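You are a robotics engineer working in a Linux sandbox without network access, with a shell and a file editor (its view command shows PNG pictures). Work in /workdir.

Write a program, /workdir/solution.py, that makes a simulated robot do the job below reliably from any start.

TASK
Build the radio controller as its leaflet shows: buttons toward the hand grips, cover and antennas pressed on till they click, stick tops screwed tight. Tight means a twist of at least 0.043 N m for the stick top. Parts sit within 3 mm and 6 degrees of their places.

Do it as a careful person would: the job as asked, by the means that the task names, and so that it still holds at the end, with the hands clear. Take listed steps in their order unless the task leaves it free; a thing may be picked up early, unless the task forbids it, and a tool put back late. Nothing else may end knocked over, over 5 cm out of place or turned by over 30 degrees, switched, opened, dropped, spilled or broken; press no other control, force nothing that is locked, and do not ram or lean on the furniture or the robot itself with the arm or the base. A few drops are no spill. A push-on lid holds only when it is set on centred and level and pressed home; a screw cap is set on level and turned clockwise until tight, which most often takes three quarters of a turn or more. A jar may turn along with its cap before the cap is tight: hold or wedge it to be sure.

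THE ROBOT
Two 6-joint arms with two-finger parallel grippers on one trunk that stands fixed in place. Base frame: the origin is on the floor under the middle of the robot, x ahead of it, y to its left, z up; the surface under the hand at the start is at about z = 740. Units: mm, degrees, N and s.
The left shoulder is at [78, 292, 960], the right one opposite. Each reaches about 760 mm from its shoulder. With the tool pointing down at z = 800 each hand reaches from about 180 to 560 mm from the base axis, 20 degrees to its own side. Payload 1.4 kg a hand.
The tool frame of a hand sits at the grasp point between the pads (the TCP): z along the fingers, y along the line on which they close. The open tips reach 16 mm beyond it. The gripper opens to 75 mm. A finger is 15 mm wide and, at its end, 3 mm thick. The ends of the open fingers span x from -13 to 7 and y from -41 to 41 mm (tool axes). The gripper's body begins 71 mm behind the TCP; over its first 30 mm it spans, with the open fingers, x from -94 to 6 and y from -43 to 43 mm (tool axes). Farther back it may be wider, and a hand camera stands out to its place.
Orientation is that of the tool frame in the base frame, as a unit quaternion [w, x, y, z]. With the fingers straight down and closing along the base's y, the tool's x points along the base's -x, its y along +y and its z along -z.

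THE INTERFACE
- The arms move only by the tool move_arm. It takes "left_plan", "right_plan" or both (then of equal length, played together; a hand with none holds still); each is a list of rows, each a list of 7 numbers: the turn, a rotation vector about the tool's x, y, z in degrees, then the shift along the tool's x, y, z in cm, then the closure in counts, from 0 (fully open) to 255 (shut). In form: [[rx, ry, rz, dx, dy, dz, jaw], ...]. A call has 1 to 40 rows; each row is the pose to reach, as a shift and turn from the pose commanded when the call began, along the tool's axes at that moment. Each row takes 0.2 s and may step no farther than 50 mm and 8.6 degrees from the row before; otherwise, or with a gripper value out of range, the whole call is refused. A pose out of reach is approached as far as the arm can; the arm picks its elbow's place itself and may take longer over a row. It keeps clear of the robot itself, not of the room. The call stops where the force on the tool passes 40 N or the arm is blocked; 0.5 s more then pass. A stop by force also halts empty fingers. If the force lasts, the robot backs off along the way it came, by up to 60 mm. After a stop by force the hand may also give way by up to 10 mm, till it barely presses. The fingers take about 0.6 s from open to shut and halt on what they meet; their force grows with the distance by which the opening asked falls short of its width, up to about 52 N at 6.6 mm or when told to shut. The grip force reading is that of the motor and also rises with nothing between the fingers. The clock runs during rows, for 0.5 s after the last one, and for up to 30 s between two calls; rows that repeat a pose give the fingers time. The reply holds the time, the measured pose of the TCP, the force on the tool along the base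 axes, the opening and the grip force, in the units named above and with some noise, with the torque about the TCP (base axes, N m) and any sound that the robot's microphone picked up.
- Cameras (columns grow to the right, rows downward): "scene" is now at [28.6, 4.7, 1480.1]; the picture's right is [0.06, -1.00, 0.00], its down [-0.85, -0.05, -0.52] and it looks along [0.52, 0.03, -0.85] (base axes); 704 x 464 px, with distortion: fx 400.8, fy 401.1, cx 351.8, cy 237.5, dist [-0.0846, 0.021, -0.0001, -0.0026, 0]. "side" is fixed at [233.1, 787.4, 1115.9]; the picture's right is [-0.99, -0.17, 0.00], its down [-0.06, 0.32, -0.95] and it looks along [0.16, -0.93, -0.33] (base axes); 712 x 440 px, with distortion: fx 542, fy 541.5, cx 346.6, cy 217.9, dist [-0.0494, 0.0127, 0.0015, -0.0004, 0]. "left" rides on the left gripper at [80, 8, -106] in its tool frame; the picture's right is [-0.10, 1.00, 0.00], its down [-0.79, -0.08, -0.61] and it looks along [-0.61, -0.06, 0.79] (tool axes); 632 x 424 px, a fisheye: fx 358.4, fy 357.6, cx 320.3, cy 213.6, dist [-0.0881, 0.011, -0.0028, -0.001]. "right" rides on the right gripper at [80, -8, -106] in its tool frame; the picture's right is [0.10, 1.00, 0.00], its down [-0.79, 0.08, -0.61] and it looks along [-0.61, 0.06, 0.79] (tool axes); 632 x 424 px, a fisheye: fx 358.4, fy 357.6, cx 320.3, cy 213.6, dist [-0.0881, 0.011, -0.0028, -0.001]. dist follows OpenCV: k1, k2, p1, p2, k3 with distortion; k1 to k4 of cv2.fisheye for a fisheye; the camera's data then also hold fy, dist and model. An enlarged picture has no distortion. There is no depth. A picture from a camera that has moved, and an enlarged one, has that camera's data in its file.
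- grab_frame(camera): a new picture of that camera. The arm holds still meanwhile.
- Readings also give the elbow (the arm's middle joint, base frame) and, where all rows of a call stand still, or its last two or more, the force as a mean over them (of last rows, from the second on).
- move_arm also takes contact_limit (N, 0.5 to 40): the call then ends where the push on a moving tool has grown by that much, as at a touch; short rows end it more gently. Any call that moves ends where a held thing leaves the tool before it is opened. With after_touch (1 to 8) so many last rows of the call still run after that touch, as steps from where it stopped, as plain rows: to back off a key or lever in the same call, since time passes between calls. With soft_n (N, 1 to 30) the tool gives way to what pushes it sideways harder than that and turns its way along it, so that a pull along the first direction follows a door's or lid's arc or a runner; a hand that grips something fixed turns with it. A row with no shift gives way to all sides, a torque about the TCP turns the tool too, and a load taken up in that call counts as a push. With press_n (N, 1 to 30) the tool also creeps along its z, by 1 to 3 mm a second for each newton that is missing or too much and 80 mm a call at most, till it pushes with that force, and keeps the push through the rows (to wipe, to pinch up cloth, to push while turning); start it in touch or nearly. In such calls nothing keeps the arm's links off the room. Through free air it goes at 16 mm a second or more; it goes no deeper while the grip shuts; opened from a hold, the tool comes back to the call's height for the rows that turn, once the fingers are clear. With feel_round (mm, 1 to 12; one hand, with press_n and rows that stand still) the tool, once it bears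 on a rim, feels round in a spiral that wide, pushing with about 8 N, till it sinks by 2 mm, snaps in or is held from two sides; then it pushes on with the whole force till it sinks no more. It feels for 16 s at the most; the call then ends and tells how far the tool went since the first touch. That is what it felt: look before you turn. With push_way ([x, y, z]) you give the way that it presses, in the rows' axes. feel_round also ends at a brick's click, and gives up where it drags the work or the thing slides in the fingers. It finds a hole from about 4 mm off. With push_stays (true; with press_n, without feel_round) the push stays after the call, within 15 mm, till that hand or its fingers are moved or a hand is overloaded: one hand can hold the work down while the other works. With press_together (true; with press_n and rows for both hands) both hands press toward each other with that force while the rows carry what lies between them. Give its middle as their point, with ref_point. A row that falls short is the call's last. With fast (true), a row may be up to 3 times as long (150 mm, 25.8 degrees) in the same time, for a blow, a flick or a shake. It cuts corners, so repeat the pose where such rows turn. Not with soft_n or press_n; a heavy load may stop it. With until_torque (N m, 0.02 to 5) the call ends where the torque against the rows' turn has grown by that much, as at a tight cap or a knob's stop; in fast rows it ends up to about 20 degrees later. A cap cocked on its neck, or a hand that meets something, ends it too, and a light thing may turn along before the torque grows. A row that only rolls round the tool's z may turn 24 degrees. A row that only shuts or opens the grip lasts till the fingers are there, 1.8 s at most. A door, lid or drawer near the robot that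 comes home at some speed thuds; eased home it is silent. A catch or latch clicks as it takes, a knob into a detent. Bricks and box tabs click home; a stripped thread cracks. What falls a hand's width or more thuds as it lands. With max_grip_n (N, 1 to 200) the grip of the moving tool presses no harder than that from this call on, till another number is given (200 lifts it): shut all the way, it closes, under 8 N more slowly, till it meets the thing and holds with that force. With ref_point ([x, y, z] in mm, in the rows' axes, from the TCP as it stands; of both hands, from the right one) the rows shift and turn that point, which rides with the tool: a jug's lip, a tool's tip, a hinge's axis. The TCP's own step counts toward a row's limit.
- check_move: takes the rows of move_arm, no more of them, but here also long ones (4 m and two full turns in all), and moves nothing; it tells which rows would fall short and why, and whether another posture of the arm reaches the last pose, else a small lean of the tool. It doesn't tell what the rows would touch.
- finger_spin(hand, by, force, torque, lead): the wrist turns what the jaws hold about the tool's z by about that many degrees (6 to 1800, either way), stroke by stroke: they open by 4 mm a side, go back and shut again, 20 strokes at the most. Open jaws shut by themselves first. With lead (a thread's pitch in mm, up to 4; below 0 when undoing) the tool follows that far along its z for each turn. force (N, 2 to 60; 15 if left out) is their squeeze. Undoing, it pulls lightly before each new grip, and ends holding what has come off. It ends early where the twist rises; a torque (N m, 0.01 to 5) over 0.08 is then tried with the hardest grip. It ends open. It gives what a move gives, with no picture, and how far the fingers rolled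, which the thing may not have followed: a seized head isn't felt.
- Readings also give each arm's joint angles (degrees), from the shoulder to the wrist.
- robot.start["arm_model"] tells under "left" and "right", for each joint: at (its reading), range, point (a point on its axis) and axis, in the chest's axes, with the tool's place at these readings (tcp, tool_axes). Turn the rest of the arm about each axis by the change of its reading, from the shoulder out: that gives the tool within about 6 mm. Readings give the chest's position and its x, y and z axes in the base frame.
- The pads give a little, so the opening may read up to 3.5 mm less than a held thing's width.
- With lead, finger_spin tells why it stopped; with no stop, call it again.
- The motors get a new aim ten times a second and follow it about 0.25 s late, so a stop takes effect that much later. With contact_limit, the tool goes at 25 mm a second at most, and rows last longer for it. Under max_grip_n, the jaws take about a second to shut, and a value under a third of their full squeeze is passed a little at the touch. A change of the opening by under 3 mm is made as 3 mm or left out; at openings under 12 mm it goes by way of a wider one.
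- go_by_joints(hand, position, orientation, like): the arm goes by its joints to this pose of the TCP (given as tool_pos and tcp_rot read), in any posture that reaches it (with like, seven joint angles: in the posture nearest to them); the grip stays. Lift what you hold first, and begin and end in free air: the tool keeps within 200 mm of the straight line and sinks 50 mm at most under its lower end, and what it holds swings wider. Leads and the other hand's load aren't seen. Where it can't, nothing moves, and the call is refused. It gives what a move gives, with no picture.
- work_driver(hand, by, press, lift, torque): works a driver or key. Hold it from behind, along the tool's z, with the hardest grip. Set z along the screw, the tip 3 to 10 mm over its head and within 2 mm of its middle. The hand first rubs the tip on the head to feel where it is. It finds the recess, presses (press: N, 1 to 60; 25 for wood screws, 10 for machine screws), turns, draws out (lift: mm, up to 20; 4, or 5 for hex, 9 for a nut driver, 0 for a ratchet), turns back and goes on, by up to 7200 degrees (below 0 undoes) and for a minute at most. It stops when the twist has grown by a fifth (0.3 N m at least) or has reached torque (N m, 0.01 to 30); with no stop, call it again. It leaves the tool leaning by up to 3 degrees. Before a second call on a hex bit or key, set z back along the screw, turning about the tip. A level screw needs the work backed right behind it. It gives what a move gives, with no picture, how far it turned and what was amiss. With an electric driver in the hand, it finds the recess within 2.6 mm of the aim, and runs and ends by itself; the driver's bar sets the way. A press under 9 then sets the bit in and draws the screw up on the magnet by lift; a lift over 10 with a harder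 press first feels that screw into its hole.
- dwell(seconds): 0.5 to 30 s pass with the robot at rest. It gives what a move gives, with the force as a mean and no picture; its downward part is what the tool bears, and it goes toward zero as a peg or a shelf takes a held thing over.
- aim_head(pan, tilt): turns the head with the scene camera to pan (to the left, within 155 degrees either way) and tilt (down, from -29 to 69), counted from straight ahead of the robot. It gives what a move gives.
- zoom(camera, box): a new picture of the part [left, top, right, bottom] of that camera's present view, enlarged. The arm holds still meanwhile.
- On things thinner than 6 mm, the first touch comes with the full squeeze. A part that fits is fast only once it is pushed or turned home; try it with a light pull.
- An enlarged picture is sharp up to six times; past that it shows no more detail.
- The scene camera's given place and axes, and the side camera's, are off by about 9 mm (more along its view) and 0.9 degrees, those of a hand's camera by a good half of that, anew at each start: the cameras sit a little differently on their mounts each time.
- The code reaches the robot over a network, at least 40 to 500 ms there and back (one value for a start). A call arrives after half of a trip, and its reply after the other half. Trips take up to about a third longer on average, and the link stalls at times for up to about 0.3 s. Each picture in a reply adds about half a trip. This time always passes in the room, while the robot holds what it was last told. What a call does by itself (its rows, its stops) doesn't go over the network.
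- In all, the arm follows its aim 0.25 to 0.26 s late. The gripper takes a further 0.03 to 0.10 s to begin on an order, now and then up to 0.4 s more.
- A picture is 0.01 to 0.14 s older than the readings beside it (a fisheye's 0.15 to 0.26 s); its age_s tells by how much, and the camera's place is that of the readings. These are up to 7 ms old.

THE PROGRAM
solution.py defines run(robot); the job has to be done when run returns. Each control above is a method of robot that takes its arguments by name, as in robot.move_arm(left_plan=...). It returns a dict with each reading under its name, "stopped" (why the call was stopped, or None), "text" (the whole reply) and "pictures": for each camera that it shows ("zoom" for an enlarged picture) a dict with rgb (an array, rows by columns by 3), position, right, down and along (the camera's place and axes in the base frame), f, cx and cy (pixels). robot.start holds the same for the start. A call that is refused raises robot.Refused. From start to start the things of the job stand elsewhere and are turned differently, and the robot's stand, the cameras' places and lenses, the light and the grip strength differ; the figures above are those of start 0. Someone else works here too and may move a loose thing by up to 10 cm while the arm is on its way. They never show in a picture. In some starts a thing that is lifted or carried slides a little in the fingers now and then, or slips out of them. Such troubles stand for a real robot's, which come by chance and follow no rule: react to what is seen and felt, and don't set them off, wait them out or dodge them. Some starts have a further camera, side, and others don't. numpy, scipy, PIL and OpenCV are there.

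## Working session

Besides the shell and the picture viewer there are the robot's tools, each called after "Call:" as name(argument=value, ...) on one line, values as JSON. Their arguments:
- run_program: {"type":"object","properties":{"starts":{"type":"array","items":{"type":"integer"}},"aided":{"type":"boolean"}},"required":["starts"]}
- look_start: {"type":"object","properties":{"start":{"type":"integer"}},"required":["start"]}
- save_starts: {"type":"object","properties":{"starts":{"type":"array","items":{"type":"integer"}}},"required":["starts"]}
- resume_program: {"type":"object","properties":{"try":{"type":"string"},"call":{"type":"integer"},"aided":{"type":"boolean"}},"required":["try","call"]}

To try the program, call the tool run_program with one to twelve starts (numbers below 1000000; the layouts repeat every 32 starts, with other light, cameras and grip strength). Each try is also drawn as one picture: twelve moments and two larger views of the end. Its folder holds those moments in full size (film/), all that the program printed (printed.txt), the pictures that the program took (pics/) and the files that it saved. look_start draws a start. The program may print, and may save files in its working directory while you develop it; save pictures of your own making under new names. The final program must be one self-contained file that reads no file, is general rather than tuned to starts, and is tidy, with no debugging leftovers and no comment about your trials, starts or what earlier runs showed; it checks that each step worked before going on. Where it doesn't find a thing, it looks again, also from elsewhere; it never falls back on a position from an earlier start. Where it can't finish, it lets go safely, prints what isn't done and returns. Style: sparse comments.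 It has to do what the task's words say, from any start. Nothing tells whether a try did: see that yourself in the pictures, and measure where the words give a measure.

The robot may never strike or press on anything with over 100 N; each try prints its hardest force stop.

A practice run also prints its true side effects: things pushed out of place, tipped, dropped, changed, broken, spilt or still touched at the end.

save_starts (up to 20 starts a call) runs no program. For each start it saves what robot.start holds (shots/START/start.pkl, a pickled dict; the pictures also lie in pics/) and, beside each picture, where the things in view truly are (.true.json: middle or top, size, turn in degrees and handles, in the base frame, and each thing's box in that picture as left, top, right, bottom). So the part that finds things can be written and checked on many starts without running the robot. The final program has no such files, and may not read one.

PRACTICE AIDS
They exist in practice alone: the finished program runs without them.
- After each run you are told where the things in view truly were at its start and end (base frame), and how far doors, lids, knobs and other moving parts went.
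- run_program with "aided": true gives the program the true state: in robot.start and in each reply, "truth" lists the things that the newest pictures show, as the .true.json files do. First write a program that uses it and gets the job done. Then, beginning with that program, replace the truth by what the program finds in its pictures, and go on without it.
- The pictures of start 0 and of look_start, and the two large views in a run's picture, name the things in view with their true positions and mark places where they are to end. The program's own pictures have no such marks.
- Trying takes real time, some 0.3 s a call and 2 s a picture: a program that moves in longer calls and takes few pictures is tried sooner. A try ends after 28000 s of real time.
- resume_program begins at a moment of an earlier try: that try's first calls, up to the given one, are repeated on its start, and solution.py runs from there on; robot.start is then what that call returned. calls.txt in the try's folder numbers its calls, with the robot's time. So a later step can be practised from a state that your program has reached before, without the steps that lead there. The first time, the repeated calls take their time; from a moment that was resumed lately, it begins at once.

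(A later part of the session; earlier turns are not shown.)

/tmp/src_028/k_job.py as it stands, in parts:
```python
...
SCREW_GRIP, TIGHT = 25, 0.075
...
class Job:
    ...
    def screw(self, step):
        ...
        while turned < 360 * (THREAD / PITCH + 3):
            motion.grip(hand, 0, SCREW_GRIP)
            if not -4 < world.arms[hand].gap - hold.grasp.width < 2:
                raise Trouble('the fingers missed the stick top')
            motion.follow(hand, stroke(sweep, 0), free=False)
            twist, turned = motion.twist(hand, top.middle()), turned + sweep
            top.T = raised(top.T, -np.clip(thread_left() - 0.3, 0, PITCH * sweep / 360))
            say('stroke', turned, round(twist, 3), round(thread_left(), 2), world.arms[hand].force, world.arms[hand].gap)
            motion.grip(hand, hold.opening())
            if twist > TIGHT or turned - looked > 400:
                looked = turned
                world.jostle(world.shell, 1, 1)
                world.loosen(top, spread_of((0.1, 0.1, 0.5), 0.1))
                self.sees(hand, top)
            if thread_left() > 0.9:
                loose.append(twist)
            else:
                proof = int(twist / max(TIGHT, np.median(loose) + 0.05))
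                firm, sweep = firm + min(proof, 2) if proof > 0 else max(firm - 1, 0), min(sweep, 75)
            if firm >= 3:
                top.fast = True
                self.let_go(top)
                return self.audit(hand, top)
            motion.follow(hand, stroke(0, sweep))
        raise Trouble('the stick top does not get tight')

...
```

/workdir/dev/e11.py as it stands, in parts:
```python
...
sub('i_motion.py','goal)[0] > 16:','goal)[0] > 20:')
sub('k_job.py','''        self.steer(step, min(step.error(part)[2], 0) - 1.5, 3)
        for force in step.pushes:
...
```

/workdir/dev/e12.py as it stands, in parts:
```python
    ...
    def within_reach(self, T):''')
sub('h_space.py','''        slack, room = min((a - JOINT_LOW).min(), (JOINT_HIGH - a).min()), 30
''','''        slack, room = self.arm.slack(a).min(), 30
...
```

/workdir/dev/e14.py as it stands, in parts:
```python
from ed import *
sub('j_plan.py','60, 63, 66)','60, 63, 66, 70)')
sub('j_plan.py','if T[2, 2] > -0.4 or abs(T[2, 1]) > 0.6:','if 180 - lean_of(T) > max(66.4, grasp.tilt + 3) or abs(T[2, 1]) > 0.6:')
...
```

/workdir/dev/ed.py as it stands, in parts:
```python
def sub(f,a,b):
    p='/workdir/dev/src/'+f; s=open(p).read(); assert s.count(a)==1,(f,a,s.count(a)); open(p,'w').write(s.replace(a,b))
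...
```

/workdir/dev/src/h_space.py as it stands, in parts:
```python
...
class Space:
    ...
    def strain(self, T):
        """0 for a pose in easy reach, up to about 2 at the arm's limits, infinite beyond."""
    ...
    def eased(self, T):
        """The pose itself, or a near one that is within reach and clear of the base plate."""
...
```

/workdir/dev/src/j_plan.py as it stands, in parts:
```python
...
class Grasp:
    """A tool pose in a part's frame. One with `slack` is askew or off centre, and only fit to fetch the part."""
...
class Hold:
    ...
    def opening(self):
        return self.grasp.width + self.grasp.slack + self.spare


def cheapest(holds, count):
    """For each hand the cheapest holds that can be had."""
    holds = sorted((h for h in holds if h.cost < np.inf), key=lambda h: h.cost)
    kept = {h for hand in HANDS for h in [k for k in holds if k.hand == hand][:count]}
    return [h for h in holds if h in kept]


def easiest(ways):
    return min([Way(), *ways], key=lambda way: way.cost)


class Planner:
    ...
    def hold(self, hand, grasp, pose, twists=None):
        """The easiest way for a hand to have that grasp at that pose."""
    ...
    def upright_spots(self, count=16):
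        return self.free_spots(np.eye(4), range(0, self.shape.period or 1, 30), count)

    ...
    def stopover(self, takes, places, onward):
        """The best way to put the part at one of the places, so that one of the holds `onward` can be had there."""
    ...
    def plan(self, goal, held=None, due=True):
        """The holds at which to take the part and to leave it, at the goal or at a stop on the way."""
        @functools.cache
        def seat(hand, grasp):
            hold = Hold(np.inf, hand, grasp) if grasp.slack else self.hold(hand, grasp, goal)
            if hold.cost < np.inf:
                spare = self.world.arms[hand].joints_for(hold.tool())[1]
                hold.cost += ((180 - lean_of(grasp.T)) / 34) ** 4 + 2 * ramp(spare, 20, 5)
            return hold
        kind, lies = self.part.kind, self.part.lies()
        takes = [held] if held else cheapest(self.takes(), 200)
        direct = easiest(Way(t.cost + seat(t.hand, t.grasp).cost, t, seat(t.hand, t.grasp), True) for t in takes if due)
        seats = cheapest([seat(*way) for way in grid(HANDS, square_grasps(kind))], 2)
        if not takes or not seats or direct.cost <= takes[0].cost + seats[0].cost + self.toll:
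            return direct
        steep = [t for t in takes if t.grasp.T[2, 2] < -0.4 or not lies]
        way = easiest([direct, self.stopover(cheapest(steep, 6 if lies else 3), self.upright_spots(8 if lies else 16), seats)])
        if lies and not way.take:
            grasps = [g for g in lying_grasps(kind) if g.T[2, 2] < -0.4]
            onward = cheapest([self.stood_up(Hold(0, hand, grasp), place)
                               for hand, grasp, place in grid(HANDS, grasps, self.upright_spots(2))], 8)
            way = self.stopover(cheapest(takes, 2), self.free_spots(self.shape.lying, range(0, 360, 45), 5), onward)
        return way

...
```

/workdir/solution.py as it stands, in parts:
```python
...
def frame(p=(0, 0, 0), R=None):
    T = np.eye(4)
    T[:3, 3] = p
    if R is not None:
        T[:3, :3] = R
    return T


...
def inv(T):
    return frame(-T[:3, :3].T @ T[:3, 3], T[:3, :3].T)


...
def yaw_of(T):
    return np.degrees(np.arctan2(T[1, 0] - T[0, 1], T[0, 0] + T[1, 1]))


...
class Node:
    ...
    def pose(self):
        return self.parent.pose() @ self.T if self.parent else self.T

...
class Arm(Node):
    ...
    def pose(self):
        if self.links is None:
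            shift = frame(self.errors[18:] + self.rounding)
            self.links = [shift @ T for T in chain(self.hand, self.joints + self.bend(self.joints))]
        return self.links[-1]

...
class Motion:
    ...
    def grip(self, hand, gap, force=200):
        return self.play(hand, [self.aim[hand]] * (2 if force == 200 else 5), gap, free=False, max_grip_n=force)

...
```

```bash
cd /workdir/dev; cat src/g_eyes.py
```

```text
# -------------------------------------------------------------------- eyes

# Colour of the patch that gives a thing away, its least and greatest width, and its height.
TELLS = {'cover': ('teal', 12, 40, 14), 'red': ('red', 20, 62, 16), 'blue': ('blue', 20, 62, 16),
         'battery': ('yellow', 18, 58, 12), 'module': ('orange', 14, 50, 14), 'strip': ('white', 28, 85, 6),
         'antenna': ('black', 14, 36, 45), 'top': ('grey', 7, 26, 9)}
MAT_TINT = np.array([0.86, 1.0, 1.17])
LEAFLET_PLACES = np.array([flat(x, y, np.degrees(np.arctan2(y, x)) - 90 + yaw)[:3] for yaw in range(-42, 43, 6)
                           for x, y in grid(range(260, 780, 20), range(-600, 600, 20))], np.float32)


def distort(lens, pts):
    K = np.array([[lens['f'], 0, lens['cx']], [0, lens.get('fy', lens['f']), lens['cy']], [0, 0, 1]])
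    project = cv2.fisheye.projectPoints if lens.get('model') == 'fisheye' else cv2.projectPoints
    dist = np.array(lens.get('dist', np.zeros(5)), float)
    return project(np.array(pts, float).reshape(1, -1, 3), np.zeros(3), np.zeros(3), K, dist)[0].reshape(-1, 2)


def straighten(pic):
    h, w = pic['rgb'].shape[:2]
    f, w = (0.85 * pic['f'], int(1.3 * w)) if pic.get('model') == 'fisheye' else (pic['f'], w)
    w, h = w // 8 * 8, h // 8 * 8
    u, v = np.meshgrid(np.arange(3.5, w, 8) - w / 2, np.arange(3.5, h, 8) - h / 2)
    where = distort(pic, np.dstack([u, v, np.full_like(u, f)])).reshape(*u.shape, 2)
    where = cv2.resize(where.astype(np.float32), (w, h))
    return dict(rgb=cv2.remap(pic['rgb'], where, None, cv2.INTER_LINEAR), f=f, cx=w / 2, cy=h / 2,
                filled=cv2.remap(np.ones(pic['rgb'].shape[:2], np.uint8), where, None, cv2.INTER_NEAREST))


def white_gains(rgb):
    px = cv2.blur(rgb, (5, 5))[::3, ::3].reshape(-1, 3) + 1.0
    pale = px[(px.max(1) < 251) & (px.max(1) < 1.12 * px[:, 0]) & (px.min(1) > 0.7 * px.max(1))]
    if len(pale) < 100:
        return np.ones(3)
    white = np.median(pale[pale.min(1) >= np.percentile(pale.min(1), 94)], 0)
    return white.mean() / white


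def convincing(fit, edges=0.5, seen=0.13):
    return fit is not None and fit.edges > edges + 0.12 * ramp(fit.colour, 0.5, 0) and fit.seen > seen


def merit(fit):
    return fit.score - 0.4 * ramp(fit.seen, 0.6, 0.2) if convincing(fit, 0.55, 0.25) else 0.0


class Eyes:
    def __init__(self, robot, world):
        self.robot, self.world, self.lenses = robot, world, robot.start['pictures']
        self.gains = {name: white_gains(pic['rgb']) for name, pic in self.lenses.items()}
        self.leaflet_score, self.mat_seen = 0.7, 0

    def view(self, name, pic):
        return View(pic, self.world.cameras[name], self.gains[name])

    def balanced(self, name, pic):
        """A view whose colours are set right by the mat round the known things."""
        view, samples = self.view(name, pic), []
        back = inv(view.camera.pose())
        for thing in self.world.things:
            if thing.found and thing.parent is self.world.room:
                ring = apply(back, at_height(thing.middle()[:2] + circle(thing.shape.radius + 15, n=16), TABLE))
                ring = ring[view.clear(ring, self.occluders(view, thing, back @ thing.pose()))]
                samples += list(view.read(view.rgb, ring) + 1.0)
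        if len(samples) > 45:
            tints = unit(np.array(samples))
            blueness = tints[:, 2] / tints[:, 0]
            self.gains[name] = unit(MAT_TINT) / np.median(tints[blueness > 0.85 * np.percentile(blueness, 80)], 0)
        return self.view(name, pic)

    def zoom(self, name, point, radius):
        """An enlarged view of a ball in the room, or None if the camera doesn't face it."""
        lens, c = self.lenses[name], apply(inv(self.world.cameras[name].pose()), point)
        if c[2] < 0.5 * norm(c):
            return None
        size = np.array(lens['rgb'].shape[1::-1])
        across = unit(np.cross(c, (0, 1, 0)))
        rim = c + circle(min(radius, 0.55 * c[2]), n=12) @ np.array([across, np.cross(unit(c), across)])
        uv = distort(lens, rim)
        middle, half = (uv.max(0) + uv.min(0)) / 2, np.maximum(np.ptp(uv, axis=0) / 2, size / 11)
        low, high = np.clip([middle - half, middle + half], 0, size)
        if (high - low < half).any():
            return None
        with contextlib.suppress(self.robot.Refused):
            return self.view(name, self.robot.zoom(camera=name, box=[int(v) for v in (*low, *high)])['pictures']['zoom'])

    def calibrate(self, hand):
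        """Learn where a hand's camera sits from the fingertips in its picture."""
        world, arm = self.world, self.world.arms[hand]
        view, shape = self.zoom(hand, arm.pose()[:3, 3], arm.gap / 2 + 28), fingertips_shape(arm.gap)
        T, S = world.expect(view.camera, arm)
        depths = (-2, -1, 0, 1, 2) if S[1, 1] > 4 else (0,)
        starts = [view.search(shape, frame((0, 0, 5 * k)) @ T, 3 * S[1, 1] ** 0.5 + 1)[1] for k in depths]
        fits = [fit for start in starts if convincing(fit := view.fit(shape, start, T, S))]
        if fits:
            world.observe(view.camera, arm, max(fits, key=lambda fit: fit.edges))
        return bool(fits)

    def occluders(self, view, thing, T):
        """What may hide a thing that has the pose T in the camera's frame."""
        back, middle = inv(view.camera.pose()), apply(T, thing.shape.middle)
        bodies = [(t.shape, T @ t.T if t.parent is thing else back @ t.pose())
                  for t in self.world.things + [self.world.leaflet] if t.found and t is not thing]
        bodies.append((BASE_PLATE[0], back @ BASE_PLATE[1]))
        for arm in self.world.arms.values():
            own = arm is view.camera.parent
            bodies.append((gripper_shape(round(arm.gap, 1), 0.7 if own else 5), back @ arm.pose()))
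            bodies += [] if own else [(shape, back @ link) for shape, link in zip(LINKS, arm.links)]
        out = []
        for shape, pose in bodies:
            c = apply(pose, shape.middle)
            if norm(c - middle * np.clip(c @ middle / (middle @ middle), 0, 1)) < shape.radius + thing.shape.radius:
                out.append((shape, pose))
        return out

    def ranked(self, view, thing, starts, reach):
        """The starting poses slid to where they suit the picture, with their scores, the best first."""
        found = [view.search(thing.shape, T, reach, self.occluders(view, thing, T)) for T in starts]
        return sorted(found, key=lambda pair: -pair[0])

    def match(self, view, thing, starts, reach, spread, prior=None):
        shape = thing.shape
        if reach > 3:
            found = self.ranked(view, thing, starts, reach)
            starts = [T for score, T in found[:3] if score > 0.85 * found[0][0]]
        fits = [view.fit(shape, T, T if prior is None else prior, spread, self.occluders(view, thing, T),
                         1.6 + 0.04 * shape.radius) for T in starts]
        return max(filter(None, fits), key=lambda fit: fit.score, default=None)

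    def measure(self, view, thing, extra=0.0):
        T, S = self.world.expect(view.camera, thing)
        S, shape = S + extra, thing.shape
        step = np.degrees(6 / shape.radius)
        n = int(min(2.5 * S[5, 5] ** 0.5, shape.period / 2) / step + 0.5)
        starts = [T @ flat(0, 0, step * k, 0) for k in range(-n, n + 1)]
        return self.match(view, thing, starts, 2.5 * np.trace(S[:3, :3]) ** 0.5, S, T)

    def shows(self, view, thing):
        T = self.world.relative(view.camera, thing)[0]
        return view.features(thing.shape, T, self.occluders(view, thing, T))[4]

    def track(self, view, thing, may_shift=True):
        """Fit a thing where it is expected, or else a little off that place."""
        world, mover = self.world, thing.parent if thing.fixed else thing
        if view is None or not thing.found:
            return None
        fit = self.measure(view, thing)
        if may_shift and (not convincing(fit, 0.62) or world.surprise(view.camera, thing, fit) > 30):
            play = ((3, 0.7, 3), (1.5, 6, 1.5)) if isinstance(thing.parent, Arm) else ((5, 5, 0.3), (0.3, 0.3, 5))
            extra, M = spread_in(mover.T, *play), carry(inv(mover.pose()) @ thing.pose())
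            other = self.measure(view, thing, M @ extra @ M.T)
            if convincing(other, 0.55, 0.35) and (fit is None or other.score > fit.score + 0.06
                                                  or world.surprise(view.camera, thing, fit) > 30):
                fit = other
                world.loosen(mover, extra)
        if not convincing(fit) or world.surprise(view.camera, thing, fit) > 60:
            return None
        world.observe(view.camera, thing, fit)
        return fit

    def on_table(self, view, colour, least, most, height):
        C, out = view.camera.pose(), []
        for ray, angle in view.patches(colour):
            ray = C[:3, :3] @ ray
            distance = (C[2, 3] - TABLE - height) / max(-ray[2], 1e-3)
            p = C[:3, 3] + distance * ray
            if least < distance * angle ** 0.5 < most and p[0] > 100 and min(norm(p - b) for b in BASE.values()) < 900 \
                    and all(norm(p - q) > 9 for _, q in out):
                out.append((angle, p))
        return [p for _, p in sorted(out, key=lambda found: -found[0])]

    def hints(self, view, thing):
        """Places on the mat, as poses, where a view suggests that a thing may be."""
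        if thing.kind == 'shell':
            red, blue, teal, orange = (self.on_table(view, colour, 12, 62, 28 if colour in ('teal', 'orange') else 12)
                                       for colour in ('red', 'blue', 'teal', 'orange'))
            places = [flat(*(a + b)[:2] / 2, bearing(b - a)) for a in red for b in blue if 68 < norm(b - a) < 118]
            places += [flat(*a[:2], bearing(b - a) - 90) @ frame((0, -8, 0))
                       for a in teal for b in orange if 25 < norm(b - a) < 45]
        else:
            places = [flat(*p[:2]) for p in self.on_table(view, *TELLS[thing.kind])]
        if thing.kind == 'antenna' and self.world.strip.found:
            places = [self.world.strip.pose() @ frame((x, 0, STRIP_TOP)) for x in (-27, 27)] + places
        taken = [t for t in self.world.things
                 if t.found and t.parent is not thing and {t.kind, thing.kind} != {'strip', 'antenna'}]
        back, eye, out = inv(view.camera.pose()), view.camera.pose()[:3, 3], []
        for T in places:
            ring = apply(back @ T, at_height(circle(norm(thing.shape.size[:2]) / 2 + 14, n=24), 0))
            around = 1 if T[2, 3] > TABLE + 4 else view.read(view.colour('mat'), ring).mean()
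            if around > 0.25 and not any(t.hides(eye, apply(T, (0, 0, 4)))
                                         or t.kind == thing.kind and norm((t.pose() - T)[:2, 3]) < 14 for t in taken):
                out.append((-around, T))
        return [T for _, T in sorted(out, key=lambda found: found[0])[:4]]

    def identify(self, view, thing, place):
        """Test whether a thing stands about there, and if so enter it in the world."""
        world, shape, before = self.world, thing.shape, (thing.T, thing.placed)
        step = min(15.0, np.degrees(13 / shape.radius))
        yaws = (-12, -6, 0, 6, 12) if thing.kind == 'shell' else np.arange(0, max(shape.period, 1), step)
        if thing.kind == 'antenna' and not (world.strip.found and norm((world.strip.pose() - place)[:2, 3]) > 55):
            place = flat(*place[:2, 3], 0, TABLE + STRIP_TOP)
        world.stand(thing, place, 60, 60)
        T, S = world.expect(view.camera, thing)
        ranges = (-0.08, 0, 0.08) if S[3, 3] + S[4, 4] > 3 else (0,)
        starts = [frame(k * T[:3, 3]) @ T @ flat(0, 0, yaw, 0) for k in ranges for yaw in yaws]
        fit = self.match(view, thing, starts, 6 + 0.2 * shape.radius, S)
        if convincing(fit, 0.55, 0.5) and fit.score > 0.9 and fit.colour > 0.2:
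            pose = view.camera.pose() @ fit.T
            world.stand(thing, flat(*pose[:2, 3], yaw_of(pose), place[2, 3]), 60, 60)
            if world.surprise(view.camera, thing, fit) < 40:
                world.observe(view.camera, thing, fit)
                return True
        (thing.T, thing.placed), thing.found = before, False
        return False

    def any_pose(self, view, thing, point, reach):
        """The best fit of a thing near a point, on its foot or its side, level or perched on something else."""
        shape, back = thing.shape, inv(view.camera.pose())
        perched = self.world.nearest([np.r_[point[:2], TABLE + 5]]) < shape.radius + reach
        step = min(15.0, np.degrees(8 / shape.radius))
        leans = grid((-16, 0, 16), (-16, 0, 16)) if perched else [(0, 0)]
        fits = []
        for rest, period in ((np.eye(4), max(shape.period, 1)), (shape.lying, 360 * (thing.kind != 'cover'))):
            height = TABLE + apply(rest, shape.middle)[2] + 12 * perched
            middle = apply(back, point) * (view.camera.pose()[2, 3] - height) / (view.camera.pose()[2, 3] - point[2])
            starts = [frame(middle, (back @ flat(0, 0, yaw) @ rest)[:3, :3]) @ frame(-shape.middle)
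                      for yaw in np.arange(0, period, step)]
            for _, T in self.ranked(view, thing, starts, reach)[:3]:
                middle = apply(T, shape.middle)
                starts = [frame(middle + depth * unit(middle), turn(back[:3, :2] @ lean) @ T[:3, :3]) @ frame(-shape.middle)
                          for lean in leans for depth in ((-16, 0, 14) if perched and middle[2] < 400 else (0,))]
                spread = spread_in(inv(back) @ T, (30, 30, 10), (15, 15, 30))
                if fit := self.match(view, thing, starts, 8, spread):
                    fits.append(self.match(view, thing, [fit.T], 0, spread) or fit)
        return max(fits, key=merit, default=None)

    def find_fallen(self, name, view, thing):
        """Seek a thing in any pose: where it was last, and at patches of its colour near there."""
        shape, last, eye = thing.shape, thing.middle(), view.camera.pose()
        (colour, least, most, _), known = TELLS[thing.kind], [t for t in self.world.things if t.found]
        spots = [p for p in self.on_table(view, colour, 0.7 * least, 1.3 * most, 15) if 15 < norm((p - last)[:2]) < 300]
        spots.sort(key=lambda p: norm(p - last) + 200 * any(t.hides(eye[:3, 3], p) for t in known))
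        fits, need = [], max(1.2 - 0.015 * thing.vain_looks, 1.05)
        for point, reach in [(np.r_[last[:2], min(last[2], TABLE + 25)], 30)] + [(p, 14) for p in spots[:3]]:
            close = self.zoom(name, point, shape.radius + reach + 4)
            if merit(fit := close and self.any_pose(close, thing, point, reach)) > need:
                behind = apply(eye, 1.2 * apply(fit.T, shape.middle))
                fits += [fit] * all(t.kind != thing.kind or not t.hides(eye[:3, 3], behind) for t in known)
        if fits:
            self.enter_fallen(view, thing, max(fits, key=merit))
        thing.vain_looks = 0 if thing.found else thing.vain_looks + 1

    def enter_fallen(self, view, thing, fit):
        """Enter a thing as resting on the mat if the fit and its neighbours allow that, or else as perched on them."""
        world, shape, eye, before = self.world, thing.shape, view.camera.pose(), (thing.T, thing.placed)
        rest, play = (shape.lying, LYING) if lean_of(eye @ fit.T) > 48 else (np.eye(4), STANDING)
        if rest is shape.lying and not shape.period:
            fit = fit.turned(bearing((eye @ fit.T)[2]) - 90)
        pose, rim = eye @ fit.T, shape.edges[::3, :3]
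        sight = apply(pose, shape.middle) - eye[:3, 3]
        spot = eye[:3, 3] + sight * (TABLE + apply(rest, shape.middle)[2] - eye[2, 3]) / sight[2]
        level = flat(*spot[:2], yaw_of(pose @ inv(rest))) @ rest
        choices = [(level, play)] * int(world.nearest(apply(level, rim)) > -3)
        if world.nearest(apply(pose, rim)) < 12 and -8 < shape.heights(pose).min() - TABLE < 50:
            choices.append((pose, PERCHED))
        for T, play in choices:
            world.stand(thing, T, 60, 60, play)
            if world.surprise(view.camera, thing, fit) < 20:
                world.observe(view.camera, thing, fit)
                if play is PERCHED and world.shell.shape.box_distance(apply(inv(world.shell.pose()) @ T, rim)).min() < 8:
                    world.attach(thing, world.shell)
                return
        (thing.T, thing.placed), thing.found = before, False

    def find_leaflet(self, view):
        world, leaflet = self.world, self.world.leaflet
        back, scores = inv(view.camera.pose()).astype(np.float32), 0
        contrast = cv2.blur(view.colour('white') - view.colour('mat'), (5, 5))
        for sign, spots in zip((1, -1), leaflet.shape.spots.values()):
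            pts = np.swapaxes(LEAFLET_PLACES @ np.c_[spots[:, :3], np.ones(len(spots))].T.astype(np.float32), 1, 2)
            scores += sign * view.read(contrast, pts @ back[:3, :3].T + back[:3, 3]).mean(1)
        if scores.max() > self.leaflet_score:
            self.leaflet_score = scores.max()
            best = LEAFLET_PLACES[scores.argmax()]
            world.stand(leaflet, flat(*best[:2, 3], yaw_of(best)), 12, 3)
            self.track(view, leaflet)

    def seems_gone(self, view, thing):
        """Whether the mat shows where the thing should be."""
        T = self.world.relative(view.camera, thing)[0]
        spots = np.vstack(list(view.features(thing.shape, T, self.occluders(view, thing, T))[3].values()))
        return len(spots) > 3 and view.read(view.colour('mat'), apply(T, spots)).mean() > 0.3

    def scan(self, name, landmarks=()):
        """Look over all that a camera sees: check the things that are known and seek the others."""
        world, pic = self.world, straighten(self.robot.grab_frame(camera=name)['pictures'][name])
        view = self.balanced(name, pic)
        for thing in world.things:
            if thing.found and thing.parent is world.room and self.shows(view, thing) > 0.6 \
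                    and (thing in landmarks or self.seems_gone(view, thing)):
                close = self.zoom(name, thing.middle(), 1.3 * thing.shape.radius + 14)
                if close and not self.track(close, thing) and self.seems_gone(close, thing):
                    world.lose(thing)
        for thing in world.things:
            if thing.astray and not thing.found:
                self.find_fallen(name, view, thing)
            for place in [] if thing.found else self.hints(view, thing):
                close = self.zoom(name, apply(place, thing.shape.middle), 1.15 * thing.shape.radius + 14)
                if close and self.identify(close, thing, place):
                    break
        if name == 'scene' and landmarks:
            view = self.balanced(name, pic)
            self.find_leaflet(view)
            self.mat_seen = np.maximum(self.mat_seen, cv2.erode(view.colour('mat'), None))
            spots = apply(inv(view.camera.pose()), TABLE_SPOTS)
            world.lay_mat(view.read(self.mat_seen, spots) > 0.8, view.read(view.colour('white'), spots))
```

```bash
cd /workdir/dev; cat ed.py; sed -n '1401p;1637p;1780p' ../solution.py
```

```text
def sub(f,a,b):
    p='/workdir/dev/src/'+f; s=open(p).read(); assert s.count(a)==1,(f,a,s.count(a)); open(p,'w').write(s.replace(a,b))
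def cut(f,a,b,new):
    p='/workdir/dev/src/'+f; s=open(p).read(); i=s.index(a); k=s.index(b,i) if b else len(s); open(p,'w').write(s[:i]+new+s[k:])
        return next((T for drop in (0, 10, 20) if self.strain(T := self.eased(frame((x, y, u[2] - drop), R))) < np.inf), None)
            out += [Grasp(heading, width, low, wall, tilt, shift * ahead, skew, slack + roll / 7, roll=r) for r in {-roll, roll}]
        way = easiest([direct, self.stopover(cheapest(steep, 6 if lies else 3), self.upright_spots(8 if lies else 16), seats)])
```

```bash
cd /workdir/dev; python - <<'E'
from ed import sub
sub('h_space.py',"""        return next((T for drop in (0, 10, 20) if self.strain(T := self.eased(frame((x, y, u[2] - drop), R))) < np.inf), None)
""","""        poses = (self.eased(frame((x, y, u[2] - drop), R)) for drop in (0, 10, 20))
        return next((T for T in poses if self.strain(T) < np.inf), None)
""")
sub('j_plan.py',"""            out += [Grasp(heading, width, low, wall, tilt, shift * ahead, skew, slack + roll / 7, roll=r) for r in {-roll, roll}]
""","""            out += [Grasp(heading, width, low, wall, tilt, shift * ahead, skew, slack + roll / 7, roll=r)
                    for r in {-roll, roll}]
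""")
sub('j_plan.py',"""        steep = [t for t in takes if t.grasp.T[2, 2] < -0.4 or not lies]
        way = easiest([direct, self.stopover(cheapest(steep, 6 if lies else 3), self.upright_spots(8 if lies else 16), seats)])
""","""        steep = cheapest([t for t in takes if t.grasp.T[2, 2] < -0.4 or not lies], 6 if lies else 3)
        way = easiest([direct, self.stopover(steep, self.upright_spots(8 if lies else 16), seats)])
""")
sub('k_job.py',"""            motion.grip(hand, hold.opening())
            if twist > TIGHT""","""            motion.grip(hand, hold.opening())
            before = world.shell.pose()
            if twist > TIGHT""")
sub('k_job.py',"""                proof = int(twist / max(TIGHT, np.median(loose) + 0.05))
""","""                # A twist that drags the whole controller round counts double.
                dragged = yaw_of(inv(world.shell.pose()) @ before) > 1.5
                proof = int(twist / max(TIGHT, np.median(loose) + 0.05)) * (2 if dragged else 1)
""")
E
./mk.sh; python unused.py; cp ../solution.py sol_030.py; (OMP_NUM_THREADS=1 WALL=740 timeout 500 python mock.py 27 | tail -5) & (OMP_NUM_THREADS=1 WALL=740 timeout 500 python mock.py 3 | tail -5); wait; ./mk.sh; cmp ../solution.py sol_030.py; grep -n "say\|open(" ../solution.py | head
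```

```text
2289 ../solution.py
unused ['_']
long []
False False
27 red:l0 blu:l30 bat:r30 mod:l30 cov:l23 top:r30 top:r-12 ant:r51> ant:l23 ant:r63> ant:r30 | 951s sim 25s cpu
3 red:l0 blu:l0 bat:r30 mod:r8 cov:r30 top:r0 top:l0 ant:r0 ant:r-12 | 784s sim 26s cpu
2289 ../solution.py
```

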